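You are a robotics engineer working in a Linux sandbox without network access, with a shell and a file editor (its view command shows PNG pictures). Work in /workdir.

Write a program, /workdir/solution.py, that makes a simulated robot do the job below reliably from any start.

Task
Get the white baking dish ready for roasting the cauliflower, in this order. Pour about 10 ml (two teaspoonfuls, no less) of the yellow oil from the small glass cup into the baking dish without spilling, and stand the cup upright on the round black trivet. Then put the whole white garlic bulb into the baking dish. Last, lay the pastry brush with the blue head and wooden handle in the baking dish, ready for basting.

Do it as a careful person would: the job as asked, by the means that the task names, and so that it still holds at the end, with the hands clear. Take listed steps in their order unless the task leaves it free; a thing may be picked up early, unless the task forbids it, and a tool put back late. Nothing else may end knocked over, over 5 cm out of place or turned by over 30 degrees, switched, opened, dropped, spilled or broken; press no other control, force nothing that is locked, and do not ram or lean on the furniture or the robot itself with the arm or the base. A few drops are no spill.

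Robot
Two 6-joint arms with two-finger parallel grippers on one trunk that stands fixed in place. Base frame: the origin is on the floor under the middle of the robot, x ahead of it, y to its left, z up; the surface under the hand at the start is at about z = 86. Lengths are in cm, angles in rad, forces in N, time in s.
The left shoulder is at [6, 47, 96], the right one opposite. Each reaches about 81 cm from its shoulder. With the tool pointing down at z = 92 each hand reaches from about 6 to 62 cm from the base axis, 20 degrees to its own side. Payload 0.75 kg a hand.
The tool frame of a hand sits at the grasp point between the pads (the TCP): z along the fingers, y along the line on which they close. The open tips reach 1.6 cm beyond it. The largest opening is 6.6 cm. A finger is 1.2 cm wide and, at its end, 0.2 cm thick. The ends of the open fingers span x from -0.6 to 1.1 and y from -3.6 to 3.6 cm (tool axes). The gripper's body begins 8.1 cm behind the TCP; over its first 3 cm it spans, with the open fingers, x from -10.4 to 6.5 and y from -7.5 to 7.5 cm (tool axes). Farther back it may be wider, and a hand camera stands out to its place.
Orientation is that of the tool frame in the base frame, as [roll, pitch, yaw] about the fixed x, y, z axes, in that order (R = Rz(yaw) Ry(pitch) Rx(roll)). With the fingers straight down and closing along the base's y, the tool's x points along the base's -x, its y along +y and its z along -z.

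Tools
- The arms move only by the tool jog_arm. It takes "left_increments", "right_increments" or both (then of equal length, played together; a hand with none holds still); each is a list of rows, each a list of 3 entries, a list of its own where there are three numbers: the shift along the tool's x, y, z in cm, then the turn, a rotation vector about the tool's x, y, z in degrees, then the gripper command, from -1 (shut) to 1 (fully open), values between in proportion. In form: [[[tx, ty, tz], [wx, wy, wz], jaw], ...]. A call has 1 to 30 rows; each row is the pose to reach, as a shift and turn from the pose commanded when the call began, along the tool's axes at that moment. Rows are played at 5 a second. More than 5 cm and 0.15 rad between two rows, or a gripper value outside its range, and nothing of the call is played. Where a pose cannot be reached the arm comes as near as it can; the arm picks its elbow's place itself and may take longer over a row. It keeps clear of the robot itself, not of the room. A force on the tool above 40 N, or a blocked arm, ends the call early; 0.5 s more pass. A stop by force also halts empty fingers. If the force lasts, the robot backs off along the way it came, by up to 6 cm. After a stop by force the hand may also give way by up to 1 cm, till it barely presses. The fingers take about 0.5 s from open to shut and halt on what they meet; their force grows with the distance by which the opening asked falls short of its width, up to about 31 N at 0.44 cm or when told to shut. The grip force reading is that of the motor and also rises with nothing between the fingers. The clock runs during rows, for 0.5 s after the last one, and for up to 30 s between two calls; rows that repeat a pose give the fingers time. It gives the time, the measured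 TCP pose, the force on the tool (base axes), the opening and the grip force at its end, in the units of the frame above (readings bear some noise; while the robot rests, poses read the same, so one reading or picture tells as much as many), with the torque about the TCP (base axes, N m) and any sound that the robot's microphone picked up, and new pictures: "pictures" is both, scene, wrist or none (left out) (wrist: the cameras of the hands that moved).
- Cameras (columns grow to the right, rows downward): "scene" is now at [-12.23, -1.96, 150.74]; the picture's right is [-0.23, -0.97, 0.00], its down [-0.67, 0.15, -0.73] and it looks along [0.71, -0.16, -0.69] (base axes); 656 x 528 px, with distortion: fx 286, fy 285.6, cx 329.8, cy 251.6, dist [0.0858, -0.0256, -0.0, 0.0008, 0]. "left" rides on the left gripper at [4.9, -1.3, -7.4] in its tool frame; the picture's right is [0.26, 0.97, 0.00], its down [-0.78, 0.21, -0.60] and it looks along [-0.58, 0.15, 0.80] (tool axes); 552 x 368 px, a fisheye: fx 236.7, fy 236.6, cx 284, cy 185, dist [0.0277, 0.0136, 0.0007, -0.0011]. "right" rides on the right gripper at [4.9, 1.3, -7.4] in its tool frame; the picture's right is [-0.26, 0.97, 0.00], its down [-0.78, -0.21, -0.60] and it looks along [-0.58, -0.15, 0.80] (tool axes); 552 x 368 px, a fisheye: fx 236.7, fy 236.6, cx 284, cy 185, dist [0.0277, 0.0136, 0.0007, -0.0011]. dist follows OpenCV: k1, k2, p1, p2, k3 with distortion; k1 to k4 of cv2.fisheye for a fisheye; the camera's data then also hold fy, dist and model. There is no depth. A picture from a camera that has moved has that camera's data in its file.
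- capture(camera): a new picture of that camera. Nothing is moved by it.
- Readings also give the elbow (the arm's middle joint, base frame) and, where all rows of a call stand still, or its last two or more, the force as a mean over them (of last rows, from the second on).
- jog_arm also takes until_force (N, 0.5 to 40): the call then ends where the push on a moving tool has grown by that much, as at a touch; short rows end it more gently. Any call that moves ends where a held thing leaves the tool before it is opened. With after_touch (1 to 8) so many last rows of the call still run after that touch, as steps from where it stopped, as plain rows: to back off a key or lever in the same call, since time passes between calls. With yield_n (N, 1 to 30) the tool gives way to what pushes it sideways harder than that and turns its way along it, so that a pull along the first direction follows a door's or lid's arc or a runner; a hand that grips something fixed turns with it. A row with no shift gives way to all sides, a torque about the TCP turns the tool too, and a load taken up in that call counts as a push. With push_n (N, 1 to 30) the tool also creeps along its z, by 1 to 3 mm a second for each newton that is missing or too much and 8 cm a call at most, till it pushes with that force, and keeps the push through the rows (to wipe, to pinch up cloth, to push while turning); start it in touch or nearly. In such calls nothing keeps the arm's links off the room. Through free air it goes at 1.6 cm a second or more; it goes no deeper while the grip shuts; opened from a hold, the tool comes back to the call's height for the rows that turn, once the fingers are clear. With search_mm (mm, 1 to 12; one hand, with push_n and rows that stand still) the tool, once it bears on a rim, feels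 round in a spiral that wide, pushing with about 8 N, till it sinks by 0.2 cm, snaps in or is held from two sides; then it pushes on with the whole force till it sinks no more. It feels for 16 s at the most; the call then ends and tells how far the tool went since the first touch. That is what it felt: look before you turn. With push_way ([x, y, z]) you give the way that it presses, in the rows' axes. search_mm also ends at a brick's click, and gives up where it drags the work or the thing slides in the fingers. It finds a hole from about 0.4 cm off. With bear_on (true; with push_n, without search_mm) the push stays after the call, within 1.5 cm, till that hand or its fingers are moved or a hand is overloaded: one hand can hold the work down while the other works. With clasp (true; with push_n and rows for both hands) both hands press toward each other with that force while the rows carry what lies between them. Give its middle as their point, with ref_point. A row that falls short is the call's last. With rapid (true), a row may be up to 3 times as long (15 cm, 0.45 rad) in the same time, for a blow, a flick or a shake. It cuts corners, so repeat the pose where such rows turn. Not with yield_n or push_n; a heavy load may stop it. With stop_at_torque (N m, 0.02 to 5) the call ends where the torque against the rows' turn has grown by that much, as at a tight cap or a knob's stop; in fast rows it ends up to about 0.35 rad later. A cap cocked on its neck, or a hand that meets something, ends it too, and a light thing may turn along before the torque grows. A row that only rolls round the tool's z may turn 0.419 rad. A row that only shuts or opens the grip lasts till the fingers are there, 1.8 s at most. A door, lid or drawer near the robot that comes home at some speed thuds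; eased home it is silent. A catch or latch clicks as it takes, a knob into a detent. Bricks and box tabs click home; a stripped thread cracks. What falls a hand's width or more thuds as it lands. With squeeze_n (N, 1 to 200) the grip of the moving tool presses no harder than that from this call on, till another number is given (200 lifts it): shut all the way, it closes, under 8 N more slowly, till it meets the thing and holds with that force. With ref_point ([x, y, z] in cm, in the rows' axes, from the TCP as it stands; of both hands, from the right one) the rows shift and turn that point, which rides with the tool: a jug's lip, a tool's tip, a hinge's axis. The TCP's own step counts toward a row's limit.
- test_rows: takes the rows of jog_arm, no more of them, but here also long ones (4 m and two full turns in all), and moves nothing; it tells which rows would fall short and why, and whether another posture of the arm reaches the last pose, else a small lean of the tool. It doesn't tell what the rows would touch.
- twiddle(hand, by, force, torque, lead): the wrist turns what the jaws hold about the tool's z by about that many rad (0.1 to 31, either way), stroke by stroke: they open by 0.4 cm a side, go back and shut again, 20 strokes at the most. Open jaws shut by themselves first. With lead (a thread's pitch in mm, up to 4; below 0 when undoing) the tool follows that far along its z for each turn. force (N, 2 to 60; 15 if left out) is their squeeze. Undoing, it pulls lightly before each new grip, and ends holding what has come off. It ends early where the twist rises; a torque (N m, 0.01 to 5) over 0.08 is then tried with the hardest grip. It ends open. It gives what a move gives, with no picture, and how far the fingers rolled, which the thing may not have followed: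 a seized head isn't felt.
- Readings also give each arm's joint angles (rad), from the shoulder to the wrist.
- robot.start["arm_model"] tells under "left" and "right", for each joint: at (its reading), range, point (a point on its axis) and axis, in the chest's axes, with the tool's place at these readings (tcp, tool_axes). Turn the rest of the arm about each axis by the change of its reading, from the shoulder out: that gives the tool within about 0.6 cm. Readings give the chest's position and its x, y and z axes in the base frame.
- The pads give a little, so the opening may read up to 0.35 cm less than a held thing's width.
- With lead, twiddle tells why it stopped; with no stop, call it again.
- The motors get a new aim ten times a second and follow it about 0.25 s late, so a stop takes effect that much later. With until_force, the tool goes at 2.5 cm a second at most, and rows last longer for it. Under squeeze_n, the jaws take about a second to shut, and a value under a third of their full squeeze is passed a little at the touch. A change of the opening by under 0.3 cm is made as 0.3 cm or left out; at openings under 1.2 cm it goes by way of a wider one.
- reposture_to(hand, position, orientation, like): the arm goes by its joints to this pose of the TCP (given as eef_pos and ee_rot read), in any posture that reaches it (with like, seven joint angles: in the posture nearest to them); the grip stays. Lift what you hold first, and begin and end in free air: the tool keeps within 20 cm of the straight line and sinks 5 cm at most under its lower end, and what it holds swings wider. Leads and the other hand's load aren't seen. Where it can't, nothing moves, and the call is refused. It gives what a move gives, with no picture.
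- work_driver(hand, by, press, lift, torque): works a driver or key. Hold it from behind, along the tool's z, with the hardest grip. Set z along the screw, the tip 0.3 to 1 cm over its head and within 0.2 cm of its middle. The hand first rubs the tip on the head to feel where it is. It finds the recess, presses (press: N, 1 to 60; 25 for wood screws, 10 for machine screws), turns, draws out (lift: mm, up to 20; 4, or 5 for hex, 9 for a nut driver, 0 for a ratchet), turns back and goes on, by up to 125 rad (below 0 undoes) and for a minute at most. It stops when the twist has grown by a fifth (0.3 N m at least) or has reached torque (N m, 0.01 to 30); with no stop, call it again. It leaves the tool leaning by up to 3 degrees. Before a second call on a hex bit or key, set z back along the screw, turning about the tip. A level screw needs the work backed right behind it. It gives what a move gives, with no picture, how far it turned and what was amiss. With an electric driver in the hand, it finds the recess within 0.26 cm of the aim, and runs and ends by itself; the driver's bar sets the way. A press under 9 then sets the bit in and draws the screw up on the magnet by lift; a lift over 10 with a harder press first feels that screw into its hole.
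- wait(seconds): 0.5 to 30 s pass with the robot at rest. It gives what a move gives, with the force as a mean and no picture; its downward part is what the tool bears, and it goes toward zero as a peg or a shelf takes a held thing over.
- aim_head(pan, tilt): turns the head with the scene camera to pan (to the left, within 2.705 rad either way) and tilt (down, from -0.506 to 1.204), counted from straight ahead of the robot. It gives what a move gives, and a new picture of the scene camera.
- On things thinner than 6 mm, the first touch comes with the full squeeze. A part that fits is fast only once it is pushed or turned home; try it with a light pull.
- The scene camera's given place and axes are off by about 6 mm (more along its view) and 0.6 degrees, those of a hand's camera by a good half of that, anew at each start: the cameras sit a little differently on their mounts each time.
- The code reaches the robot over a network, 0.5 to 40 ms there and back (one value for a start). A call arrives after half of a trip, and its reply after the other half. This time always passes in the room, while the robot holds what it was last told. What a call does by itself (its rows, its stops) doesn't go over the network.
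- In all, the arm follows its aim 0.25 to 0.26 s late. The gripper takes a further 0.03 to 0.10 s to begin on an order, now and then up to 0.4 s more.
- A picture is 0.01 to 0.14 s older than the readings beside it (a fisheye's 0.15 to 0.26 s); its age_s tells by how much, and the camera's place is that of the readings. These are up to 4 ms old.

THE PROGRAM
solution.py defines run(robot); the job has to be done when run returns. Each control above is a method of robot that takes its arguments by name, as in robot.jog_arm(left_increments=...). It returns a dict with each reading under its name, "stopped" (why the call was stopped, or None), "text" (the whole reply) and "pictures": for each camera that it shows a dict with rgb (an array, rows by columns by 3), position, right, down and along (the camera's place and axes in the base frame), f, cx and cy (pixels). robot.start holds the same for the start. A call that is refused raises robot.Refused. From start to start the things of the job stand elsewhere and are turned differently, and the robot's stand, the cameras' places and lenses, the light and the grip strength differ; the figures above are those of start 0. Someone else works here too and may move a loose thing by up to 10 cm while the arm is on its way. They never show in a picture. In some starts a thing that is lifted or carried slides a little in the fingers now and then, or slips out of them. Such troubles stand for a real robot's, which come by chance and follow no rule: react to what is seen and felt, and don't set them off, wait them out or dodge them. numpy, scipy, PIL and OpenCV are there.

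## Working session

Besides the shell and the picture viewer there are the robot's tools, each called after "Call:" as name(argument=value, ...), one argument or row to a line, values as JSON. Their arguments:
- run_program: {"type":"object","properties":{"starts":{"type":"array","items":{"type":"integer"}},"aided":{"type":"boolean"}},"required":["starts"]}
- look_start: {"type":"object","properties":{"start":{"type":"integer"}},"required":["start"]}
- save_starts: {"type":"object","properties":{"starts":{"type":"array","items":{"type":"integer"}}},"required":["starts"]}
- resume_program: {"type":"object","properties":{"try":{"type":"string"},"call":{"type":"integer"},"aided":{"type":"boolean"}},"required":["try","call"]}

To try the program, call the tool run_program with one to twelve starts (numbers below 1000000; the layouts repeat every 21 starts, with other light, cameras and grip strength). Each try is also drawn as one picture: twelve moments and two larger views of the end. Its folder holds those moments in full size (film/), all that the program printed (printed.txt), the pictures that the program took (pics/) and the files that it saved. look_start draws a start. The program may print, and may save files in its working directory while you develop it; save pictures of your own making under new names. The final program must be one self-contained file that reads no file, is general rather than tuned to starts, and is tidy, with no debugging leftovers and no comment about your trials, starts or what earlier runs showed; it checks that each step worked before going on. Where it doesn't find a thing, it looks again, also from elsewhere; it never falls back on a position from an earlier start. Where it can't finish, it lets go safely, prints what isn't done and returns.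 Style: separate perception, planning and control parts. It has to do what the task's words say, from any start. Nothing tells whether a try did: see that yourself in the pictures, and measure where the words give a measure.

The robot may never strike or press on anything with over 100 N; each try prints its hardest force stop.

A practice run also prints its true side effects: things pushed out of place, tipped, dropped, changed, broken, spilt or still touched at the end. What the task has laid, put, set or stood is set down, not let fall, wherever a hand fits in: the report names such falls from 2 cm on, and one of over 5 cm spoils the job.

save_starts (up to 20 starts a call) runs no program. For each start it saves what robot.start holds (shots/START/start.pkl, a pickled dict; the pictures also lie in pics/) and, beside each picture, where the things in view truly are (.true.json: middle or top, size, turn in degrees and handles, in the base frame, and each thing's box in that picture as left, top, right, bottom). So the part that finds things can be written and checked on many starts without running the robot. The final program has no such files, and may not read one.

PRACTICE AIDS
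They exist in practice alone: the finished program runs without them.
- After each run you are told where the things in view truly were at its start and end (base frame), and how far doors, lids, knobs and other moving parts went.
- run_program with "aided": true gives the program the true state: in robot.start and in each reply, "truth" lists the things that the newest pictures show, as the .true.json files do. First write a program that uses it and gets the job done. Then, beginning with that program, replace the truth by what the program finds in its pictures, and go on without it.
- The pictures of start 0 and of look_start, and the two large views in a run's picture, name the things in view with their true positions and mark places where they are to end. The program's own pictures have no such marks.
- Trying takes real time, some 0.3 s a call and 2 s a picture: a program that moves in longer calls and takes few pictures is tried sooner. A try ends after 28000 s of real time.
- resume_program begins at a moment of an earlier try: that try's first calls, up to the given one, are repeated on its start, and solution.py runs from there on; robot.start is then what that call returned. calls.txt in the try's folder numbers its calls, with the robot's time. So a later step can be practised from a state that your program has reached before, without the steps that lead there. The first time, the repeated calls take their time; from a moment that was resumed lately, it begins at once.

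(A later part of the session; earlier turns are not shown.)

```bash
cd /workdir/dev; cat src/f_job.py
```

```text
# ======================================================================================
# The job
# ======================================================================================

OIL_AIM, OIL_ENOUGH, OIL_LEAST = 12.2, 11.7, 10.7  # ml; 10 and a margin for the error of the measure
OIL_PER_DEGREE = 0.85
FIRST_TILT, LAST_TILT = 25.0, 90.0
ATTEMPTS = 5
HEAD_PANS, HEAD_TILT = (-0.1, -0.55, 0.35), 0.8
PARKING = {"right": (28, -20, 112), "left": (28, -5, 112)}
OUTLOOKS = {
    "left": [(34, 25, 109), (40, 25, 101, 0, 50), (40, 30, 101, 0, -50), (46, 40, 104, -15),
             (46, 35, 102, 25, 0, 20), (38, 30, 102, 10, 0, -20)],
    "right": [(35, 10, 110), (42, 15, 102, 0, 50), (42, 8, 102, 0, -50), (46, 25, 106, -15), (54, 28, 101, 5),
              (60, 22, 100, 28, 0, -20), (57, 15, 100, 25, 0, 20), (56, 12, 100, 10)]}


class Job:
    def __init__(self, robot):
        self.link = Link(robot)
        self.right, self.left = Arm(self.link, "right"), Arm(self.link, "left")
        self.pan = self.dish = self.trivet = None
        self.corners = list(product((1, -1), repeat=2))  # where in the dish the oil may go; only one once it is chosen
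        self.garlic_lifted = self.brush_lifted = False
        self.garlic_side = None  # the sign of its y in the dish's frame

    # ---- looking

    def park(self, arm):
        pose = outlook(arm.kinematics, *PARKING[arm.hand])
        if arm.pose.gap(pose)[0] > 3:
            arm.swing_to(pose)

    def scene(self, pan=HEAD_PANS[0]):
        if pan != self.pan:
            self.link.call("aim_head", pan=pan, tilt=HEAD_TILT)
            self.pan = pan
        return self.link.look("scene")

    def head_views(self):
        return (self.scene(pan) for pan in HEAD_PANS)

    def all_views(self, arm):
        """Pictures from ever other places: a free arm gets out of the head's way, and then looks too."""
        self.park(arm)
        yield from self.head_views()
        for numbers in OUTLOOKS[arm.hand]:
            arm.swing_to(outlook(arm.kinematics, *numbers))
            yield self.link.look(arm.hand)

    def views_past(self, arm):
        """Pictures of the head, for which a hand that holds something rises out of the way if need be."""
        yield self.scene()
        arm.move(raised(arm.pose, 12), pace=2.0)
        yield from self.head_views()

    def close_views(self, arm, poses):
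        for pose in poses:
            if arm.kinematics.posture(pose) is not None:
                arm.swing_to(pose)
                yield self.link.look(arm.hand)

    @staticmethod
    def first_found(find, views):
        return next((found for found in map(find, views) if found is not None), None)

    def seek(self, what, find, views):
        found = self.first_found(find, views)
        if found is None:
            raise Setback(f"{what} is nowhere to be seen")
        return found

    def seek_closely(self, what, guess, reach, closer, find):
        """Look with the right hand's camera at the places within reach that a picture from afar suggests."""
        arm = self.right

        def confirm(place):
            views = self.close_views(arm, [closer(arm.kinematics, place)])
            return self.first_found(lambda camera: find(camera, place), views)

        def follow_up(camera):
            places = [place for place in guess(camera, self.dish) if apart(place, arm.kinematics.shoulder) < reach]
            return self.first_found(confirm, places[:3])

        return self.seek(what, follow_up, self.all_views(arm))

    def calibrate(self):
        self.park(self.right)
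        self.park(self.left)
        views = [("scene", self.scene(), None)]
        for arm in (self.left, self.right):
            for numbers in OUTLOOKS[arm.hand]:
                arm.swing_to(outlook(arm.kinematics, *numbers))
                views.append((arm.hand, self.link.look(arm.hand), self.link.joint_readings(arm.hand)))
            self.park(arm)
        if min(self.link.calibration.fit(views).values()) < 40:
            raise Setback("the cameras' pictures do not agree")

    def locate_dish(self, views):
        """Find the dish anew, without swapping its ends. Tells whether it has been moved."""
        known, self.dish = self.dish, self.seek("the baking dish", find_dish, views)
        if known is None:
            return True
        swing = wrapped(bearing(self.dish.axes[:, 0]) - bearing(known.axes[:, 0]), 180)
        self.dish = Pose(self.dish.position, turn("z", swing) @ known.axes)
        return apart(self.dish.position, known.position) > 1.0 or abs(swing) > 5

    # ---- taking and carrying

    def close_in(self, arm, what, find, thing, tool, stages):
        """Bring the tool to its grip by stages, each a shift from it, and after each see where the thing is by then.

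        Gives the small change of the thing's pose that the tool has followed.
        """
        moved = Pose(np.zeros(3), np.eye(3))
        for index, shift in enumerate(stages):
            arm.settle((moved @ tool).shifted(shift), 0.3 if index else 1.0, pace=1.2 if index else 2.5)
            seen = find(self.link.look(arm.hand), thing.position)
            if seen is None or apart(seen.position, thing.position) > 2.5:
                raise Setback(f"{what} is no longer where it was")
            moved = seen @ thing.inverse()
        arm.settle(moved @ tool, 0.3, tries=1, pace=0.7)
        return moved

    def bring_over_dish(self, arm, arrive):
        """Carry the held thing there by arrive(), and give its result; if the dish is moved meanwhile, go back and look."""
        start, doubtful = arm.pose, True
        for _ in range(ATTEMPTS):
            result = arrive()
            if not doubtful or not dish_has_moved(self.scene(), self.dish):
                return result
            self.park(self.left if arm is self.right else self.right)
            arm.move(start, pace=2.0)
            doubtful = self.locate_dish(self.head_views())
        raise Setback("the dish does not stay in its place")

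    def lay_in_dish(self, arm, goals_for, jaw):
        """Lift what the hand has taken, and set it down at the best of its goals."""
        held = arm.hold.held
        arm.move(raised(arm.hold.origin, LIFT), pace=1.2)

        def arrive():
            goal = cheapest(goals_for(held), setting_down(arm.kinematics, arm.joints, held), "the dish")
            arm.settle(raised(goal, LIFT) @ held.inverse(), 0.5, pace=2.0)
            return goal

        tool = self.bring_over_dish(arm, arrive) @ held.inverse()
        arm.move(raised(tool, 1.5), pace=1.2)
        arm.move(raised(tool, 0.1), pace=0.6)
        arm.release(jaw)
        arm.move(raised(arm.pose, LIFT + 1), pace=1.2)

    # ---- the oil

    def take_cup(self):
        arm = self.right
        arm.jaw = HALF_OPEN
        self.locate_dish(self.all_views(arm))
        self.trivet = self.seek("the trivet", find_trivet, self.all_views(arm))
        rim = self.seek_closely("the oil cup", guess_cup_places, CUP_REACH, cup_outlook, find_cup)
        tool, cup = plan_pinch(arm.kinematics, rim.position)
        back = before_pinch(tool).position - tool.position
        moved = self.close_in(arm, "the cup", find_cup, rim, tool, [back, 0.45 * back])
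        arm.take(moved @ cup, (0.08, 1.6), 200)
        arm.move(raised(before_pinch(moved @ tool), LIFT - 3), pace=1.0)

    def look_at_held_cup(self):
        """Measure how the cup hangs in the fingers, and give that pose."""
        arm = self.right
        rim = find_held_cup(self.link.look("right"), arm.pose @ arm.hold.held)
        if rim is not None:
            arm.hold.held = arm.pose.inverse() @ rim
        return arm.hold.held

    def carry_cup(self, plan):
        """Go to the tool pose that plan(held) gives with its result; plan anew there, as the cup may slide on the way."""
        for _ in range(2):
            hover, result = plan(self.look_at_held_cup())
            self.right.settle(hover, 0.5, pace=2.0)
        return result

    def poured(self, pour):
        """The oil in the dish (ml), as the left hand or else the head sees it."""
        cup = self.right.pose @ self.right.hold.held
        return self.seek("the dish's floor", lambda camera: measure_puddle(camera, pour.spot, cup),
                         map(self.link.look, ("left", "scene")))

    def pour_oil(self):
        arm = self.right
        self.take_cup()

        def plan(held):
            way = plan_pour(self.link.kinematics, arm.joints, held, self.dish, self.corners)
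            return way.hover(held), way

        def arrive():
            way = self.carry_cup(plan)
            self.left.swing_to(plan_watch(self.left.kinematics, way, arm.hold.held))
            return way

        pour = self.bring_over_dish(arm, arrive)
        self.corners = [pour.corner]
        tilt, volume = FIRST_TILT, self.poured(pour)
        while volume < OIL_LEAST:
            if tilt >= LAST_TILT:
                raise Setback(f"the cup gave only {volume:.0f} ml")
            tilt = self.tip_cup(pour, tilt, volume)
            volume = self.poured(pour)
        print(f"Poured about {volume:.1f} ml.")
        self.park(self.left)

    def tip_cup(self, pour, tilt, volume):
        """Lower the cup into the dish, tip it on from this tilt till the puddle is large enough, and raise it again."""
        arm, held = self.right, self.look_at_held_cup()
        arm.move(pour.tool(held, FIRST_TILT - 8, DISH_RIM_Z + 0.8), turn_pace=4.0)
        arm.move(pour.tool(held, FIRST_TILT), pace=1.0)
        while volume < OIL_ENOUGH and tilt < LAST_TILT:
            tilt += np.clip((OIL_AIM - volume) / OIL_PER_DEGREE, 1.0, 3.0)
            arm.move(pour.tool(held, tilt), turn_pace=2.0, hold=12)
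            volume = max(volume, self.poured(pour))
        arm.move(pour.tool(held, FIRST_TILT), turn_pace=4.0)
        arm.move(pour.tool(held, FIRST_TILT - 8, DISH_RIM_Z + 0.8), pace=1.0)
        arm.move(pour.hover(held), turn_pace=4.0)
        return tilt

    def cup_is_on_trivet(self):
        arm = self.right
        self.trivet = self.seek("the trivet", find_trivet, self.all_views(arm))
        poses = [raised(closer(arm.kinematics, self.trivet), 2) for closer in (cup_outlook, top_outlook)]
        rim = self.first_found(lambda camera: find_cup(camera, self.trivet, TRIVET_TOP_Z), self.close_views(arm, poses))
        return rim is not None and apart(rim.position, self.trivet) < TRIVET_RADIUS - 3

    def stand_cup(self):
        arm = self.right
        if not arm.hold:
            if self.cup_is_on_trivet():
                return
            self.take_cup()
        obstacles = [dish_obstacle(self.dish)]
        obstacles += [round_obstacle(place, GARLIC_RADIUS, TABLE_Z + GARLIC_HEIGHT)
                      for place in guess_garlic_places(self.scene(), self.dish)]

        def plan(held):
            goals = any_heading(arm.kinematics, held, self.trivet + CUP_RIM_HEIGHT * UP, PINCH_BEARING)
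            best = cheapest(goals, setting_down(arm.kinematics, arm.joints, held, obstacles), "the trivet")
            return raised(best, LIFT) @ held.inverse(), best @ held.inverse()

        for _ in range(ATTEMPTS):
            tool = self.carry_cup(plan)
            known, self.trivet = self.trivet, self.seek("the trivet", find_trivet, self.views_past(arm))
            if apart(known, self.trivet) < 2.0:
                break
        arm.move(raised(tool, 1.2), pace=1.2)
        arm.move(raised(tool, -0.15), pace=0.5)
        arm.release(HALF_OPEN)
        arm.move(before_pinch(arm.pose), pace=1.0)
        arm.move(raised(arm.pose, 6))
        if not self.cup_is_on_trivet():
            raise Setback("the cup does not stand on the trivet")

    # ---- the garlic and the brush

    def garlic_is_in_dish(self):
        self.locate_dish(self.all_views(self.right))
        place = self.first_found(lambda camera: find_garlic_in_dish(camera, self.dish), self.head_views())
        if place is not None:
            self.garlic_side = math.copysign(1, self.dish.inverse().place(place)[1])
        return place is not None

    def put_garlic(self):
        arm = self.right
        arm.jaw = OPEN
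        if self.garlic_lifted and self.garlic_is_in_dish():
            return
        self.locate_dish(self.all_views(arm))

        def find(camera, near):
            return find_garlic(camera, near, self.dish)

        def goals_for(held):
            return garlic_goals(arm.kinematics, held, self.dish, self.corners[0])

        garlic = self.seek_closely("the garlic", guess_garlic_places, GARLIC_REACH, top_outlook, find)
        obstacles = [dish_obstacle(self.dish), round_obstacle(self.trivet, TRIVET_RADIUS, TRIVET_TOP_Z),
                     round_obstacle(self.trivet, CUP_RADIUS, TRIVET_TOP_Z + CUP_HEIGHT)]
        tool = plan_grip(arm.kinematics, garlic, garlic_grips(arm.kinematics, garlic), goals_for, obstacles, "the garlic")
        moved = self.close_in(arm, "the garlic", find, garlic, tool, [6 * UP, 3.5 * UP])
        arm.take(moved @ garlic, (4.0, 6.3), 20)
        self.garlic_lifted = True
        self.lay_in_dish(arm, goals_for, OPEN)
        if not self.garlic_is_in_dish():
            raise Setback("the garlic is not in the dish")

    def brush_is_in_dish(self):
        self.locate_dish(self.all_views(self.left))
        return self.first_found(lambda camera: find_brush_in_dish(camera, self.dish), self.head_views()) is not None

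    def lay_brush(self):
        arm = self.left
        arm.jaw = HALF_OPEN
        if self.brush_lifted and self.brush_is_in_dish():
            return
        self.locate_dish(self.all_views(arm))

        def goals_for(_):
            return brush_goals(self.dish, self.garlic_side)

        brush = self.seek("the brush", find_brush, self.all_views(arm))
        tool = plan_grip(arm.kinematics, brush, brush_grips(arm.kinematics, brush), goals_for,
                         [dish_obstacle(self.dish)], "the brush")
        arm.swing_to(raised(tool, 12))
        moved = self.close_in(arm, "the brush", find_brush, brush, tool, [6 * UP, 2.5 * UP])
        arm.take(moved @ brush, (0.7, 3.0), 200)
        self.brush_lifted = True
        self.lay_in_dish(arm, goals_for, -0.1)
        if not self.brush_is_in_dish():
            raise Setback("the brush is not in the dish")

    # ---- setbacks

    def let_go(self, arm):
        """Put back what the hand holds, open it and lift it clear."""
        if arm.hold:
            origin = arm.hold.origin
            above, upright = raised(origin, LIFT), levelled(arm.pose, arm.hold.held)
            arm.move(raised(upright, above.position[2] - upright.position[2]), pace=1.2, turn_pace=4.0)
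            arm.move(above, pace=2.0)
            arm.move(origin, pace=0.8)
        if arm.jaw == SHUT:
            arm.release(OPEN if arm.opening > 2.5 else HALF_OPEN)
        if arm.pose.position[2] < TABLE_Z + 12:
            arm.move(raised(arm.pose, TABLE_Z + 13 - arm.pose.position[2]), pace=1.2)

    def clear_hands(self):
        for arm in (self.left, self.right):
            self.let_go(arm)
            self.park(arm)

    def persist(self, step):
        """Try a step till it works, each time after a setback with the hands cleared. Tells whether it did."""
        for attempt in range(ATTEMPTS):
            try:
                if attempt:
                    self.clear_hands()
                step()
                return True
            except Setback as setback:
                print(f"Setback: {setback}.")
        return False


def run(robot):
    job = Job(robot)
    steps = {"calibrate the cameras": job.calibrate,
             "pour the oil into the dish": job.pour_oil,
             "stand the cup on the trivet": job.stand_cup,
             "put the garlic into the dish": job.put_garlic,
             "lay the brush in the dish": job.lay_brush}
    for index, step in enumerate(steps.values()):
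        if not job.persist(step):
            job.persist(job.clear_hands)
            print("Not done: " + "; ".join(list(steps)[index:]) + ".")
            return
    print("Done.")
```

```bash
cd /workdir/dev; cat src/c_finders.py
```

```text
# ======================================================================================
# Perception: the things of the job
# ======================================================================================

def climb(score, start, steps, rounds=5, width=2):
    """The numbers near the start with the best score, searched on ever finer lattices, and that score."""
    best, steps = np.array(start, float), np.array(steps, float)
    lattice = np.array(list(product(range(-width, width + 1), repeat=len(best))))
    for _ in range(rounds):
        candidates = best + lattice * steps
        scores = score(candidates)
        best, steps = candidates[scores.argmax()], steps * (0.5 if width > 1 else 0.7)
    return best, float(scores.max())


def scatter(score, usual, rounds=8, count=3000):
    """The change from zero with the best score, searched at random; changes beyond the usual ones count for less."""
    chance, usual = np.random.default_rng(0), np.array(usual, float)
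    best, spread = np.zeros((1, len(usual))), usual
    for _ in range(rounds):
        changes = np.r_[best, best[chance.integers(len(best), size=count)] + spread * chance.normal(size=(count, len(usual)))]
        scores = score(changes) - 0.006 * ((changes / usual) ** 2).sum(1)
        best, spread = changes[np.argsort(-scores)[:40]], spread * 0.6
    return best[0], float(scores.max())


def laid_out(points, placings):
    """Points of a thing's own frame for each of many placings (x, y, yaw) on the table."""
    axes = rotation(np.radians(placings[:, 2:3]) * UP)
    return np.einsum("nij,pj->npi", axes, points) + at_height(placings[:, None], 0.0)


def contrast(camera, image, inner, outer, full):
    """For each row of point pairs: how clearly the image is higher at the inner ones, from -1 to 1."""
    step = camera.sample(image, inner, np.nan) - camera.sample(image, outer, np.nan)
    return np.tanh(np.nan_to_num(step) / full).mean(1)


def ring_kernel(inner, outer, cell):
    span = np.arange(-math.ceil(outer / cell), math.ceil(outer / cell) + 1) * cell
    radius = np.hypot(span[:, None], span[None])
    kernel = ((radius >= inner) & (radius <= outer)).astype(np.float32)
    return kernel / kernel.sum()


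def ring_mean(image, inner, outer, cell):
    return cv2.filter2D(image.astype(np.float32), -1, ring_kernel(inner, outer, cell), borderType=cv2.BORDER_CONSTANT)


def edges(seen, faint):
    """The direction of a top view's slope, as a complex number, and how clear it is, from 0 to 1."""
    down, across = np.nan_to_num(np.gradient(blurred(seen, 0.8)))
    return np.exp(1j * np.arctan2(down, across)), 1 - faint ** 2 / (down ** 2 + across ** 2 + faint ** 2)


def peaks(score, grid, floor, spacing):
    """Places on the table where the score is highest nearby and above the floor, the best first."""
    size = 2 * round(spacing / grid.cell) + 1
    cells = np.argwhere((score >= cv2.dilate(score, np.ones((size, size), np.uint8))) & (score > floor))
    return grid.to_table(cells[np.argsort(-score[tuple(cells.T)])])


def search_grid(near, reach, cell):
    return Grid(TABLE_X, TABLE_Y, cell) if near is None else Grid.around(near, reach, cell)


def rounded_outline(half_size, radius, z):
    """Points round a rectangle with round corners, and the outward direction at each."""
    far = circle(20.0, 72)[:, :2]
    for _ in range(8):
        core = np.clip(far, radius - half_size, half_size - radius)
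        outward = (far - core) / np.linalg.norm(far - core, axis=1, keepdims=True)
        edge = core + radius * outward
        far = far * ((np.linalg.norm(edge, axis=1) + 0.05) / np.linalg.norm(far, axis=1))[:, None]
    return at_height(edge, z), at_height(outward, 0.0)


def dish_score(camera):
    """A function that tells how well placings of the dish fit the picture, judged that deep beside its outline."""
    handles = np.array([[DISH_HALF_SPAN[0] * end, y, DISH_RIM_Z - 0.3] for end in (1, -1) for y in range(-4, 5)])
    parts = (rounded_outline(DISH_HALF_SIZE, DISH_CORNER_RADIUS, DISH_RIM_Z),
             rounded_outline(DISH_HALF_SIZE - 1.3, DISH_CORNER_RADIUS - 0.7, TABLE_Z + 0.7),
             (handles, np.sign(handles) * [1, 0, 0]))
    points, outward = (np.concatenate(part) for part in zip(*parts))
    whiteness = np.clip(camera.bright, 0.15, 0.55)
    wood = (np.abs(camera.bright) < 0.25).astype(np.float32)

    def score(placings, depth=0.6):
        inner, outer = (laid_out(points + way * depth * outward, placings) for way in (-1, 1))
        return contrast(camera, whiteness, inner, outer, 0.4) - camera.sample(wood, inner).mean(1)

    return score


def best_dish_placing(score, middle, reach):
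    fits, shifts = [], list(product(np.arange(-reach, reach + 0.1, 1.5), repeat=2))
    for yaws in (range(0, 60, 10), range(60, 120, 10), range(120, 180, 10)):
        placings = np.array([[*(middle[:2] + shift), yaw] for shift in shifts for yaw in yaws])
        fits.append(climb(score, placings[score(placings, 1.5).argmax()], [0.7, 0.7, 4]))
    return max(fits, key=lambda fit: fit[1])


def find_dish(camera):
    """The pose of the dish's foot (x along its length) in a picture from far off, or None."""
    grid = search_grid(None, 0, 0.5)
    fullness = ring_mean(camera.sample(camera.bright, grid.points(DISH_RIM_Z - 1)) > 0.4, 0, 12, grid.cell)
    if fullness.max() < 0.4:
        return None
    placing, quality = best_dish_placing(dish_score(camera), peaks(fullness, grid, 0.39, 10)[0], 7.5)
    return lying_at(placing, placing[2]) if quality > 0.1 else None


def dish_has_moved(camera, dish):
    """Whether what shows of the dish beside the arm fits another place clearly better than the known one."""
    score = dish_score(camera)
    here = climb(score, [*dish.position[:2], bearing(dish.axes[:, 0])], [0.25, 0.25, 1.2], rounds=3)[1]
    return best_dish_placing(score, dish.position, 10.5)[1] > here + 0.06


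def find_trivet(camera):
    """The middle of the trivet's top, known by its dark round edge and its bars, or None."""
    grid = search_grid(None, 0, 0.25)
    way, clarity = edges(camera.sample(camera.bright, grid.points(TABLE_Z + 0.9), np.nan), 0.03)
    ring = ring_kernel(TRIVET_RADIUS, TRIVET_RADIUS + 0.6, grid.cell)
    span = np.arange(len(ring)) - len(ring) // 2
    outward = -np.exp(-1j * np.arctan2(span[:, None], span[None]))
    edge = np.mean([fftconvolve(clarity * way ** k, ring * outward ** k, "same").real for k in (1, 2, 3, 4)], 0)
    bars = np.abs(fftconvolve(clarity * way ** 2, ring_kernel(0, TRIVET_RADIUS - 1.5, grid.cell), "same"))
    found = peaks(0.7 * edge + 0.3 * bars, grid, 0.36, 8)
    return at_height(found[0], TRIVET_TOP_Z) if len(found) else None


def oil_map(camera, grid):
    """How much each place looks like the oil in a glass: olive, and no brighter than the wood."""
    points = grid.points(TABLE_Z + 1.5)
    bright, warm, green = (camera.sample(image, points) for image in (camera.bright, camera.warm, camera.green))
    green, warm = (ring_mean(image, 0, 2.2, grid.cell) - ring_mean(image, 5, 7, grid.cell) for image in (green, warm))
    plain = ring_mean(np.abs(bright - ring_mean(bright, 5, 7, grid.cell)) < 0.3, 0, 2.2, grid.cell)
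    return np.tanh(green / 0.04) * plain * np.clip(0.6 + warm / 0.15, 0.3, 1.0)


def beside_dish(camera, dish, points):
    """Whether points lie neither in the dish nor behind it."""
    return inside_dish(dish, [points, camera.crossing(points, DISH_RIM_Z)], DISH_HALF_SPAN).max(0) < -0.5


def guess_cup_places(camera, dish):
    """Places where the oil cup may stand, from a picture taken far off, the likeliest first."""
    grid = search_grid(None, 0, 0.4)
    score = oil_map(camera, grid) * beside_dish(camera, dish, grid.points(TABLE_Z + 1.5))
    return at_height(peaks(score, grid, 0.2, 4), TABLE_Z)


def rim_image(camera):
    """High along thin greenish lines, such as the bead of the cup's rim."""
    green = np.log(camera.rgb + 20) @ GREEN_AXIS
    ridge = np.tanh((blurred(green, 1.8) - blurred(green, 6)) / 0.015)
    return ridge * (blurred(camera.rgb.mean(2), 1.5) > 45)


def find_cup(camera, near, floor_z=TABLE_Z):
    """The pose of the standing cup's rim in a close picture, or None."""
    grid, ridge = search_grid(near, 18, 0.12), rim_image(camera)
    rim_z, rim = floor_z + CUP_RIM_HEIGHT, circle(CUP_RIM_RADIUS, 72)
    score = ring_mean(camera.sample(ridge, grid.points(rim_z)), CUP_RIM_RADIUS - 0.15, CUP_RIM_RADIUS + 0.15, grid.cell)
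    for place in peaks(score, grid, 0.2, 3)[:3]:
        middle, quality = climb(lambda c: camera.sample(ridge, c[:, None] + rim).mean(1),
                                at_height(place, rim_z), [0.2, 0.2, 0.1], rounds=4, width=4)
        contents = camera.sample(camera.bright, (middle - 2.8 * UP + circle(1.5, 24))[None])
        if quality > 0.35 and np.median(contents) < 0.45:
            return Pose(middle, np.eye(3))
    return None


def find_held_cup(camera, expected):
    """The pose of the held cup's rim, which may have swung about its pinched wall or slid; None if not seen."""
    ridge, eye = rim_image(camera) * (camera.yellow < 0.3), expected.inverse().place(camera.pose.position)
    rim, pinch = circle(CUP_RIM_RADIUS, 72), np.array([0, CUP_RIM_RADIUS, -1.0])

    def swings(changes):
        return rotation(np.radians(changes[:, :3] * [1, 1, 0]))

    def score(changes):
        axes = swings(changes)
        points = np.einsum("nij,pj->npi", axes, rim - pinch) + pinch + changes[:, None, 2:]
        seen_from_above = ((eye - points[:, 0]) * axes[:, :, 2]).sum(1) > 1.0
        pixels = camera.project(expected.place(points))
        lengths = np.clip(np.linalg.norm(pixels - np.roll(pixels, 1, 1), axis=-1), 1e-3, 25)
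        return seen_from_above * np.average(camera.sample(ridge, expected.place(points)), 1, lengths)

    change, quality = scatter(score, [6, 12, 0.6, 0.3, 0.4])
    swing = swings(change[None])[0]
    return expected @ Pose(pinch + change[2:] - swing @ pinch, swing) if quality > 0.18 else None


def measure_puddle(camera, spot, cup):
    """The volume (ml) of the puddle near the spot; None if the cup and the hands hide too much of the place."""
    yellow = np.where(camera.black | camera.covered(cup.place(cup_surface(0.5))), np.nan, camera.yellow)
    ring, surface = circle(1.0, 72), DISH_FLOOR_Z + OIL_FILM / 2
    around = camera.sample(yellow, (at_height(spot, surface) + 5 * ring)[None], np.nan)
    if np.isfinite(around).mean() < 0.3:
        return None
    yellow = np.clip(yellow - np.clip(np.nanpercentile(around, 20), -0.1, 0.1), 0.03, 0.3)

    def score(circles):
        middles, radii = at_height(circles[:, None], surface), circles[:, 2, None, None]
        return contrast(camera, yellow, middles + ring * (radii - 0.3), middles + ring * (radii + 0.3), 0.2)

    circles = np.array([[*(spot[:2] + shift), radius] for shift in product(np.arange(-2, 2.1, 0.25), repeat=2)
                        for radius in np.arange(1.0, 7.0, 0.2)])
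    (*middle, radius), quality = climb(score, circles[score(circles).argmax()], [0.12, 0.12, 0.1])
    radii = np.arange(radius / 2, radius + 1.5, 0.04)
    rays = camera.sample(yellow, at_height(middle, surface) + ring[:, None] * radii[:, None], np.nan)
    steps = np.nan_to_num(rays[:, :-8] - rays[:, 8:])
    edge = radii[4 + steps.argmax(1)][steps.max(1) > 0.08]
    return math.pi * float(np.mean(edge ** 2)) * OIL_FILM if quality > 0.2 and len(edge) > 8 else 0.0


def guess_garlic_places(camera, dish, near=None):
    """Places of small white round things beside the dish, the one with the most garlic-like tint first."""
    grid, middle = search_grid(near, 16, 0.25), (GARLIC_WAIST + 0.3) * UP
    points = grid.points(TABLE_Z) + middle
    white = np.clip(camera.sample(camera.bright, points), 0.1, 0.7)
    score = ring_mean(white, 0, GARLIC_RADIUS - 0.3, grid.cell) - ring_mean(white, 3.4, 4.4, grid.cell)
    places = at_height(peaks(blurred(score, 1) * beside_dish(camera, dish, points), grid, 0.25, 3), TABLE_Z)
    tint, disc = camera.warm - 3 * camera.green, np.r_[circle(0.7, 16), circle(1.4, 16)] + middle
    return sorted(places, key=lambda place: -np.median(camera.sample(tint, (place + disc)[None])))


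def find_garlic(camera, near, dish):
    """The garlic's pose in a close picture from above, or None. It is round and, unlike a heap of salt, smooth."""
    edge, grain = circle(1.0, 54), np.abs(blurred(camera.bright, 0.7) - blurred(camera.bright, 2.5))

    def score(places):
        waists = at_height(places, TABLE_Z + GARLIC_WAIST)[:, None]
        return contrast(camera, camera.bright, waists + edge * (GARLIC_RADIUS - 0.35),
                        waists + edge * (GARLIC_RADIUS + 0.05), 0.5)

    for guess in guess_garlic_places(camera, dish, near)[:3]:
        place, quality = climb(score, guess[:2], [0.2, 0.2], rounds=3, width=5)
        skin = at_height(place, TABLE_Z + GARLIC_WAIST) + np.array([0.6, 1.0, 1.4, 1.8])[:, None, None] * edge
        if quality - 8 * np.median(camera.sample(grain, skin)) > 0.38:
            return lying_at(place, 0)
    return None


def find_garlic_in_dish(camera, dish):
    """Its place, or None. White on white, it shows as a cluster of edges that run every way."""
    grid = Grid.around(dish.position, 14, 0.2)
    points = grid.points(DISH_FLOOR_Z + 0.7)
    way, clarity = edges(camera.sample(np.log(camera.rgb[..., 0] + 8), points), 0.02)
    clarity *= camera.sample(eroded((camera.yellow < 0.2) & ~camera.black, 5), points)
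    clarity *= inside_dish(dish, camera.crossing(points, DISH_RIM_Z)) > 1.2
    disc = ring_kernel(0, GARLIC_RADIUS, grid.cell)
    found = peaks(fftconvolve(clarity, disc, "same") - np.abs(fftconvolve(clarity * way ** 2, disc, "same")), grid, 0.37, 5)
    return at_height(found[0], DISH_FLOOR_Z) if len(found) else None


def find_brush(camera, near=None, floor_z=TABLE_Z):
    """The pose of the brush's middle on its floor (x toward the blue head), or None."""
    grid, z = search_grid(near, 24, 0.3), floor_z + 0.7 * BRUSH_THICKNESS
    half, neck = BRUSH_LENGTH / 2, BRUSH_LENGTH / 2 - BRUSH_HEAD_LENGTH
    warm = blurred(camera.warm, 0.8)
    handle, head = np.linspace(0.8 - half, neck - 0.3, 24), np.linspace(neck + 0.3, half - 0.6, 10)
    pairs = [([x, 0.45 * side, z], [x, 1.45 * side, z]) for x in handle for side in (1, -1)]
    pairs += [([x, 2.3 * side, z], [x, 1.3 * side, z]) for x in head for side in (1, -1)]
    pairs += [([neck - 0.4, y, z], [neck + 0.4, y, z]) for y in np.linspace(-0.7, 0.7, 10)]
    warmer, colder = np.array(pairs).transpose(1, 0, 2)

    def score(placings):
        return contrast(camera, warm, laid_out(warmer, placings), laid_out(colder, placings), 0.4)

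    fits = []
    for blue in peaks(ring_mean(camera.sample(warm, grid.points(z)) < -0.3, 0, 3, grid.cell), grid, 0.15, 4)[:4]:
        placings = np.array([[*(blue - back * heading(yaw)[:2] + side * heading(yaw + 90)[:2]), yaw]
                             for yaw in range(0, 360, 4) for back in (5.5, 6.5, 7.5) for side in (-0.5, 0, 0.5)])
        fits.append(climb(score, placings[score(placings).argmax()], [0.4, 0.4, 2]))
    placing, quality = max(fits, key=lambda fit: fit[1], default=(None, 0))
    return lying_at(placing, placing[2], floor_z) if quality > 0.3 else None



def find_brush_in_dish(camera, dish):
    """Its pose, if its middle lies well within the dish's rim; else None."""
    brush = find_brush(camera, dish.position, DISH_FLOOR_Z)
    return brush if brush is not None and inside_dish(dish, brush.position) > 1.5 else None
```

```bash
cd /workdir/dev; cat src/a_geometry.py src/b_camera.py
```

```text
"""Pour oil into the baking dish, stand the cup on the trivet, add the garlic and the brush.

Parts, from top to bottom: geometry, perception, planning, control, the job.
Lengths are in cm, in the robot's base frame. Angles are in degrees, joint angles in rad.
"""
import math
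from dataclasses import dataclass
from functools import cached_property
from itertools import product

import cv2
import numpy as np
from scipy.optimize import least_squares
from scipy.signal import fftconvolve
from scipy.spatial.transform import Rotation

TABLE_Z = 86.0
TABLE_X, TABLE_Y = (20.0, 92.0), (-75.0, 60.0)  # the part of the table that is searched

CUP_HEIGHT = 4.4
CUP_RADIUS = 4.0
CUP_RIM_RADIUS = 3.87
CUP_RIM_HEIGHT = 4.3
CUP_WALL_SLANT = 10.0
CUP_PROFILE = np.array([[0.0, 2.0], [0.5, 2.55], [1.0, 2.95], [2.0, 3.45], [3.0, 3.75], [4.4, 4.0]])  # height, radius
DISH_HALF_SIZE = np.array([13.1, 11.0])
DISH_HALF_SPAN = np.array([15.5, 11.0])  # with its handles
DISH_CORNER_RADIUS = 3.8
DISH_HEIGHT = 5.5
DISH_RIM_Z = TABLE_Z + DISH_HEIGHT
DISH_FLOOR_Z = TABLE_Z + 0.6
OIL_FILM = 0.175  # depth of a puddle of oil on the dish's floor
TRIVET_RADIUS = 9.0
TRIVET_TOP_Z = TABLE_Z + 1.8
GARLIC_RADIUS = 2.8
GARLIC_HEIGHT = 5.1
GARLIC_WAIST = 2.0  # height of its widest part
BRUSH_LENGTH = 20.6
BRUSH_HEAD_LENGTH = 6.0
BRUSH_THICKNESS = 1.1
FINGER_CORNERS = np.array([[0.8, 3.42, 1.6], [0.8, -3.42, 1.6]])  # of the open fingertips, in the tool frame


class Setback(Exception):
    """Something went wrong that another attempt may put right."""


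# ======================================================================================
# Geometry
# ======================================================================================

UP = np.array([0.0, 0.0, 1.0])
FINGERS_DOWN = np.diag([-1.0, 1.0, -1.0])
JOINTS = [0, 1, 3, 4, 5, 6]


def rotation(vector):
    return Rotation.from_rotvec(vector).as_matrix()


def rotation_vector(matrix):
    return Rotation.from_matrix(matrix).as_rotvec()


def turn(axis, degrees):
    axis = np.eye(3)["xyz".index(axis)] if isinstance(axis, str) else axis
    return rotation(axis * math.radians(degrees))


def heading(degrees):
    return np.array([math.cos(math.radians(degrees)), math.sin(math.radians(degrees)), 0.0])


def bearing(vector):
    return math.degrees(math.atan2(vector[1], vector[0]))


def wrapped(degrees, period=360.0):
    return (degrees + period / 2) % period - period / 2


def at_height(xy, z):
    xy = np.asarray(xy, float)[..., :2]
    return np.concatenate([xy, np.full(xy.shape[:-1] + (1,), float(z))], -1)


def apart(a, b):
    """Horizontal distance."""
    return float(np.hypot(a[0] - b[0], a[1] - b[1]))


def circle(radius, count):
    angles = np.linspace(0, 2 * np.pi, count, endpoint=False)
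    return radius * np.stack([np.cos(angles), np.sin(angles), 0 * angles], -1)


def cup_surface(margin=0.0):
    """Points on the cup's outside, in its frame: the origin is in the middle of the rim, and z points up."""
    return np.concatenate([circle(radius + margin, 24) + (height - CUP_RIM_HEIGHT) * UP for height, radius in CUP_PROFILE])


def orthonormal(matrix):
    u, _, vt = np.linalg.svd(np.asarray(matrix, float))
    return u @ vt


@dataclass
class Pose:
    position: np.ndarray
    axes: np.ndarray

    def __matmul__(self, other):
        return Pose(self.position + self.axes @ other.position, self.axes @ other.axes)

    def inverse(self):
        return Pose(-self.axes.T @ self.position, self.axes.T)

    def place(self, points):
        return np.asarray(points, float) @ self.axes.T + self.position

    def shifted(self, shift):
        return Pose(self.position + shift, self.axes)

    def nudged(self, change):
        """Shifted by change[:3] and turned by change[3:] (rad), along its own axes."""
        return self @ Pose(np.asarray(change[:3]), rotation(change[3:]))

    def toward(self, other, share):
        swing = rotation_vector(other.axes @ self.axes.T)
        return Pose(self.position + share * (other.position - self.position), rotation(share * swing) @ self.axes)

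    def gap(self, other):
        """Distance (cm) and angle (rad) to another pose."""
        return (np.linalg.norm(other.position - self.position),
                np.linalg.norm(rotation_vector(other.axes @ self.axes.T)))


def lying_at(xy, yaw, z=TABLE_Z):
    return Pose(at_height(xy, z), turn("z", yaw))


def inside_dish(dish, points, half_size=DISH_HALF_SIZE):
    """How far points lie inside the dish's outline, counted up to the radius of its corners."""
    flat = np.abs(dish.inverse().place(points)[..., :2]) - half_size + DISH_CORNER_RADIUS
    return DISH_CORNER_RADIUS - np.linalg.norm(np.maximum(flat, 0), axis=-1)


class Kinematics:
    """The six joints of one arm, from the model that the robot reports."""

    def __init__(self, start, hand):
        model, chest = start["arm_model"][hand], np.array(start["chest position"])
        self.rest = np.array(model["at"])[JOINTS]
        self.limits = np.array(model["range"])[JOINTS]
        self.points = np.array(model["point"])[JOINTS] + chest
        axes = np.array(model["axis"])[JOINTS]
        self.axes = axes / np.linalg.norm(axes, axis=1, keepdims=True)
        self.tool = Pose(np.array(model["tcp"]) + chest, orthonormal(np.array(model["tool_axes"]).T))
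        self.shoulder = self.points[1]

    def chain(self, joints):
        """The tool's pose, and a point and the axis of each joint."""
        frame, points, axes = Pose(np.zeros(3), np.eye(3)), [], []
        for point, axis, swing in zip(self.points, self.axes, rotation(self.axes * (joints - self.rest)[:, None])):
            points.append(frame.place(point))
            axes.append(frame.axes @ axis)
            frame = frame @ Pose(point - swing @ point, swing)
        return frame @ self.tool, np.array(points), np.array(axes)

    def forward(self, joints):
        return self.chain(joints)[0]

    def inverse(self, pose, seed):
        """The joint angles near the seed that reach the pose, or None."""
        joints = np.array(seed, float)
        for _ in range(50):
            tool, points, axes = self.chain(joints)
            error = np.r_[pose.position - tool.position, 20 * rotation_vector(pose.axes @ tool.axes.T)]
            if np.abs(error).max() < 0.005:
                inside = (joints > self.limits[:, 0] + 0.02) & (joints < self.limits[:, 1] - 0.02)
                return joints if inside.all() else None
            jacobian = np.r_[np.cross(axes, tool.position - points).T, 20 * axes.T]
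            step = np.linalg.solve(jacobian.T @ jacobian + 0.05 * np.eye(6), jacobian.T @ error)
            joints += step * min(1.0, 0.3 / np.abs(step).max())
        return None

    def posture(self, pose):
        """The joint angles for a pose with the elbow up and the wrist bent down, or None."""
        wrist = pose.position - 20 * pose.axes[:, 2]
        seed = np.array([math.radians(bearing(wrist - self.shoulder)) * self.axes[0, 2], 0.2, 1.5, 0.0, 1.0, 0.0])
        tool, _, axes = self.chain(seed)
        seed[5] = rotation_vector(pose.axes @ tool.axes.T) @ axes[5]
        return self.inverse(pose, seed)


# ======================================================================================
# Perception: cameras and their calibration
# ======================================================================================

BLACK = 58.0
GREEN_AXIS = np.float32([-0.62, 1.0, -0.38])


class Camera:
    """One picture with its lens and its place."""

    def __init__(self, picture):
        self.rgb = np.asarray(picture["rgb"])[..., :3].astype(np.float32)
        self.reported = Pose(np.array(picture["position"], float),
                             orthonormal(np.array([picture["right"], picture["down"], picture["along"]]).T))
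        self.pose = self.reported
        self.focal = np.array([picture["f"], picture.get("fy", picture["f"])])
        self.centre = np.array([picture["cx"], picture["cy"]])
        self.dist = np.array(picture.get("dist", np.zeros(5)), float)
        self.fisheye = picture.get("model") == "fisheye"

    def project(self, points):
        """Pixels of base-frame points."""
        return self.pixels(self.pose.inverse().place(points))

    def pixels(self, points):
        """Pixels of points in the camera's own frame; those that the lens cannot see land outside the picture."""
        x, y, z = np.moveaxis(points, -1, 0)
        k, radius = self.dist, np.hypot(x, y) + 1e-9
        angle = np.arctan2(radius, z)
        if self.fisheye:
            a2 = angle ** 2
            scale = angle * (1 + a2 * (k[0] + a2 * (k[1] + a2 * (k[2] + a2 * k[3])))) / radius
            u, v = x * scale, y * scale
        else:
            a, b = x / np.maximum(z, 1e-3), y / np.maximum(z, 1e-3)
            r2 = a * a + b * b
            gain = 1 + r2 * (k[0] + r2 * (k[1] + r2 * k[4]))
            u = a * gain + 2 * k[2] * a * b + k[3] * (r2 + 2 * a * a)
            v = b * gain + k[2] * (r2 + 2 * b * b) + 2 * k[3] * a * b
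        return np.where((angle < 1.08)[..., None], np.stack([u, v], -1) * self.focal + self.centre, -99.0)

    def sample(self, image, points, outside=0.0):
        """The values of an image of this camera where it sees the points (an array of rows by columns by 3)."""
        pixels = self.project(points).astype(np.float32)
        return cv2.remap(image, pixels[..., 0], pixels[..., 1], cv2.INTER_LINEAR,
                         borderMode=cv2.BORDER_CONSTANT, borderValue=(outside,) * 4)

    def covered(self, points):
        """The pixels within the outline of a convex body."""
        mask = np.zeros(self.rgb.shape[:2], np.uint8)
        return cv2.fillConvexPoly(mask, cv2.convexHull(self.project(points).astype(np.int32)), 1) > 0

    def crossing(self, points, z):
        """Where the lines of sight to the points pass that height."""
        sight = self.pose.position - points
        return points + sight * (z - points[..., 2:]) / sight[..., 2:]

    @cached_property
    def wood(self):
        """The log colour of the table's wood."""
        table = np.log(self.sample(self.rgb, Grid(TABLE_X, TABLE_Y, 1.0).points(TABLE_Z)).reshape(-1, 3) + 8)
        table = table[np.argsort(table.sum(1))]
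        table = table[min(np.searchsorted(table.mean(1), math.log(BLACK + 8)), len(table) - 10):]
        return table[int(0.35 * len(table)):int(0.6 * len(table))].mean(0)

    @cached_property
    def tones(self):
        """Log colours, counted from that of the wood."""
        return np.log(self.rgb + 8) - self.wood

    @cached_property
    def black(self):
        """The pixels on and beside black things, such as the robot itself."""
        return eroded(blurred(self.rgb.max(2), 1.0) > BLACK, 5) == 0

    @cached_property
    def bright(self):
        """Zero on the wood, and about 0.8 on white things even in an overexposed picture."""
        headroom = math.log(255 + 8) - float(self.wood.mean())
        return self.tones.mean(2) * 0.8 / min(max(headroom, 0.3), 0.8)

    @cached_property
    def warm(self):
        """Above zero for orange and yellow, below for blue."""
        return self.tones[..., 0] - self.tones[..., 2]

    @cached_property
    def green(self):
        """About zero for all shades of the wood, above for olive and green."""
        return self.tones @ GREEN_AXIS

    @cached_property
    def yellow(self):
        """The share of blue that is missing: zero on white, high on the oil."""
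        return blurred(1 - self.rgb[..., 2] / (self.rgb[..., :2].mean(2) + 1), 0.7)


class Grid:
    """A top view of a part of the table: rows run toward the robot, columns to its right."""

    def __init__(self, x_range, y_range, cell):
        self.corner, self.cell = np.array([x_range[1], y_range[1]], float), cell
        rows, columns = np.meshgrid(np.arange(round((x_range[1] - x_range[0]) / cell) + 1),
                                    np.arange(round((y_range[1] - y_range[0]) / cell) + 1), indexing="ij")
        self.xy = self.to_table(np.stack([rows, columns], -1))

    @classmethod
    def around(cls, centre, half, cell):
        return cls((centre[0] - half, centre[0] + half), (centre[1] - half, centre[1] + half), cell)

    def to_table(self, cells):
        return self.corner - np.asarray(cells, float) * self.cell

    def points(self, z):
        return at_height(self.xy, z)


def softened(error, scale):
    """An error whose square grows only slowly beyond the scale."""
    return np.sign(error) * scale * np.sqrt(np.log1p((error / scale) ** 2))


def blurred(image, sigma):
    return cv2.GaussianBlur(image, (0, 0), sigma)


def eroded(mask, size):
    return cv2.erode(mask.astype(np.uint8), np.ones((size, size), np.uint8))


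def largest_blob(mask):
    count, labels, stats, _ = cv2.connectedComponentsWithStats(mask.astype(np.uint8))
    return labels == 1 + stats[1:, cv2.CC_STAT_AREA].argmax() if count > 1 else labels > 0


def grain_map(camera, grid):
    """The wood grain seen from above, and where the camera sees it well."""
    grey = blurred(camera.rgb.mean(2), 1.5)
    points = grid.points(TABLE_Z)
    seen = camera.sample(grey, points)
    sight = points - camera.pose.position
    distance = np.linalg.norm(sight, axis=-1)
    steepness = -sight[..., 2] / distance
    sharp = (distance / camera.focal[0] / np.sqrt(steepness) < (0.26 if camera.fisheye else 0.5)) & (steepness > 0.33)
    wood = np.percentile(seen[sharp & (seen > 0)], 60)
    bare = eroded((grey > 0.55 * wood) & (grey < 1.7 * wood), 7).astype(np.float32)
    valid = ((camera.sample(bare, points) > 0.99) & sharp).astype(np.float32)
    shade = camera.sample(np.log(camera.rgb + 8).mean(2), points) * valid
    fine, coarse = (blurred(shade, sigma) / (blurred(valid, sigma) + 1e-4) for sigma in (1, 5))
    return np.clip((fine - coarse) * valid, -0.08, 0.08), valid


def match_grain(first, second, reach, half=14, spacing=18):
    """Cells of two grain maps that show the same spot, as rows of four numbers."""
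    usable = eroded(first[1], 2 * half + 1) & eroded(second[1], half)
    edge, found = half + reach, []
    for i, j in edge + spacing * np.argwhere(usable[edge:-edge:spacing, edge:-edge:spacing]):
        score = cv2.matchTemplate(second[0][i - edge:i + edge + 1, j - edge:j + edge + 1],
                                  first[0][i - half:i + half + 1, j - half:j + half + 1], cv2.TM_CCORR_NORMED)
        _, best, _, (x, y) = cv2.minMaxLoc(score)
        if best > 0.5 and 0 < x < 2 * reach and 0 < y < 2 * reach:
            fine = [0.5 * (a - b) / min(a + b - 2 * best, -1e-6)
                    for a, b in (score[[y - 1, y + 1], x], score[y, [x - 1, x + 1]])]
            found.append([i, j, i + y - reach + fine[0], j + x - reach + fine[1]])
    found = np.array(found)
    if len(found) < 12:
        return None
    warp, agreeing = cv2.findHomography(found[:, :2], found[:, 2:], cv2.RANSAC, 1.5)
    return found[agreeing[:, 0] > 0] if warp is not None and agreeing.sum() >= 10 else None


def finger_corners(cameras, tool):
    """Pixels of the open fingers' two corners, from pictures of one hand camera; tool belongs to the first."""
    greys = [camera.rgb.mean(2) for camera in cameras]
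    shade = np.median([grey / np.percentile(grey, 70) for grey in greys], 0).astype(np.float32)
    pixels = []
    for corner in FINGER_CORNERS:
        guess, beyond = cameras[0].project(tool.place([corner, corner + [0.3, -0.1 * np.sign(corner[1]), 0.3]]))
        patch = cv2.resize(cv2.getRectSubPix(shade, (50, 50), guess.tolist()), None, fx=4, fy=4,
                           interpolation=cv2.INTER_CUBIC)
        black = np.percentile(patch, 3)
        finger = largest_blob(patch < black + 0.5 * min(np.percentile(patch, 75) - black, 0.6))
        cells = np.argwhere(finger)[:, ::-1]
        outward = cells @ (beyond - guess) / np.linalg.norm(beyond - guess)
        pixels.append(guess + (cells[outward > outward.max() - 2].mean(0) - 99.5) / 4)
    return np.array(pixels)


class Calibration:
    """How far the joint readings and the cameras' mounts are off.

    The table's grain has to lie at the same place in every picture, and each hand camera has to see
    its fingertips where they are; that fixes all the numbers.
    """

    SPANS = {"right": slice(0, 12), "left": slice(12, 24), "scene": slice(24, 30)}
    ARM_SPREAD = [0.03, 0.015, 0.015, 0.06, 0.04, 0.06] + [0.35] * 3 + [0.006] * 3
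    SPREAD = np.array(2 * ARM_SPREAD + [0.6] * 3 + [0.01] * 3)

    def __init__(self, kinematics):
        self.kinematics = kinematics
        self.values = np.zeros(30)

    def joint_offsets(self, hand):
        return self.values[self.SPANS[hand]][:6]

    def true_pose(self, name, camera, joints, values=None):
        own = (self.values if values is None else values)[self.SPANS[name]]
        if name == "scene":
            return camera.reported.nudged(own)
        arm = self.kinematics[name]
        mount = arm.forward(joints).inverse() @ camera.reported
        return (arm.forward(joints + own[:6]) @ mount).nudged(own[6:])

    def fit(self, views):
        """Fit to views, each (camera name, camera, joint readings). Gives the matches per camera name."""
        grid, corners = Grid((20, 100), (-80, 65), 0.15), {}
        self._place(views)
        for hand in self.kinematics:
            first = next(index for index, view in enumerate(views) if view[0] == hand)
            tool = self.kinematics[hand].forward(views[first][2] + self.joint_offsets(hand))
            corners[first] = finger_corners([camera for name, camera, _ in views if name == hand], tool)
        for reach, tolerance in ((30, 4.0), (12, 2.0), (5, 1.5)):
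            owners, rays = self._matches(views, grid, reach)
            fit = least_squares(self._misfit, self.values, x_scale=self.SPREAD, max_nfev=25,
                                args=(views, owners, rays, corners, tolerance))
            self.values = fit.x
            self._place(views)
        good = np.abs(fit.fun[:2 * len(owners)]).reshape(-1, 2).max(1) < 1.0
        names = np.array([name for name, _, _ in views])[owners[good]]
        return {name: int((names == name).sum()) for name in self.SPANS}

    def _place(self, views):
        for name, camera, joints in views:
            camera.pose = self.true_pose(name, camera, joints)

    @staticmethod
    def _matches(views, grid, reach):
        maps = [grain_map(camera, grid) for _, camera, _ in views]
        owners, rays = [np.zeros((0, 2), int)], [np.zeros((0, 2, 3))]
        for i in range(len(views)):
            for j in range(i):
                cells = match_grain(maps[i], maps[j], reach)
                if cells is not None:
                    spots = at_height(grid.to_table(cells.reshape(-1, 2, 2)), TABLE_Z)
                    owners.append(np.tile([i, j], (len(cells), 1)))
                    rays.append(np.stack([views[view][1].pose.inverse().place(spots[:, side])
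                                          for side, view in enumerate((i, j))], 1))
        return np.concatenate(owners), np.concatenate(rays)

    def _misfit(self, values, views, owners, rays, corners, tolerance):
        poses = [self.true_pose(*view, values) for view in views]
        origins = np.array([pose.position for pose in poses])[owners]
        ways = np.einsum("nsij,nsj->nsi", np.array([pose.axes for pose in poses])[owners], rays)
        stretch = (TABLE_Z - origins[..., 2]) / ways[..., 2]
        spots = origins[..., :2] + ways[..., :2] * stretch[..., None]
        error = (spots[:, 0] - spots[:, 1]) / (0.08 * np.sqrt(np.abs(stretch.prod(1))))[:, None]
        misfits = [softened(error, tolerance).ravel()]
        for index, pixels in corners.items():
            hand, camera, joints = views[index]
            tool = self.kinematics[hand].forward(joints + values[self.SPANS[hand]][:6])
            seen = camera.pixels(poses[index].inverse().place(tool.place(FINGER_CORNERS)))
            misfits.append(8 * softened(seen - pixels, 4.0).ravel())
        return np.concatenate(misfits + [3 * values / self.SPREAD])
```

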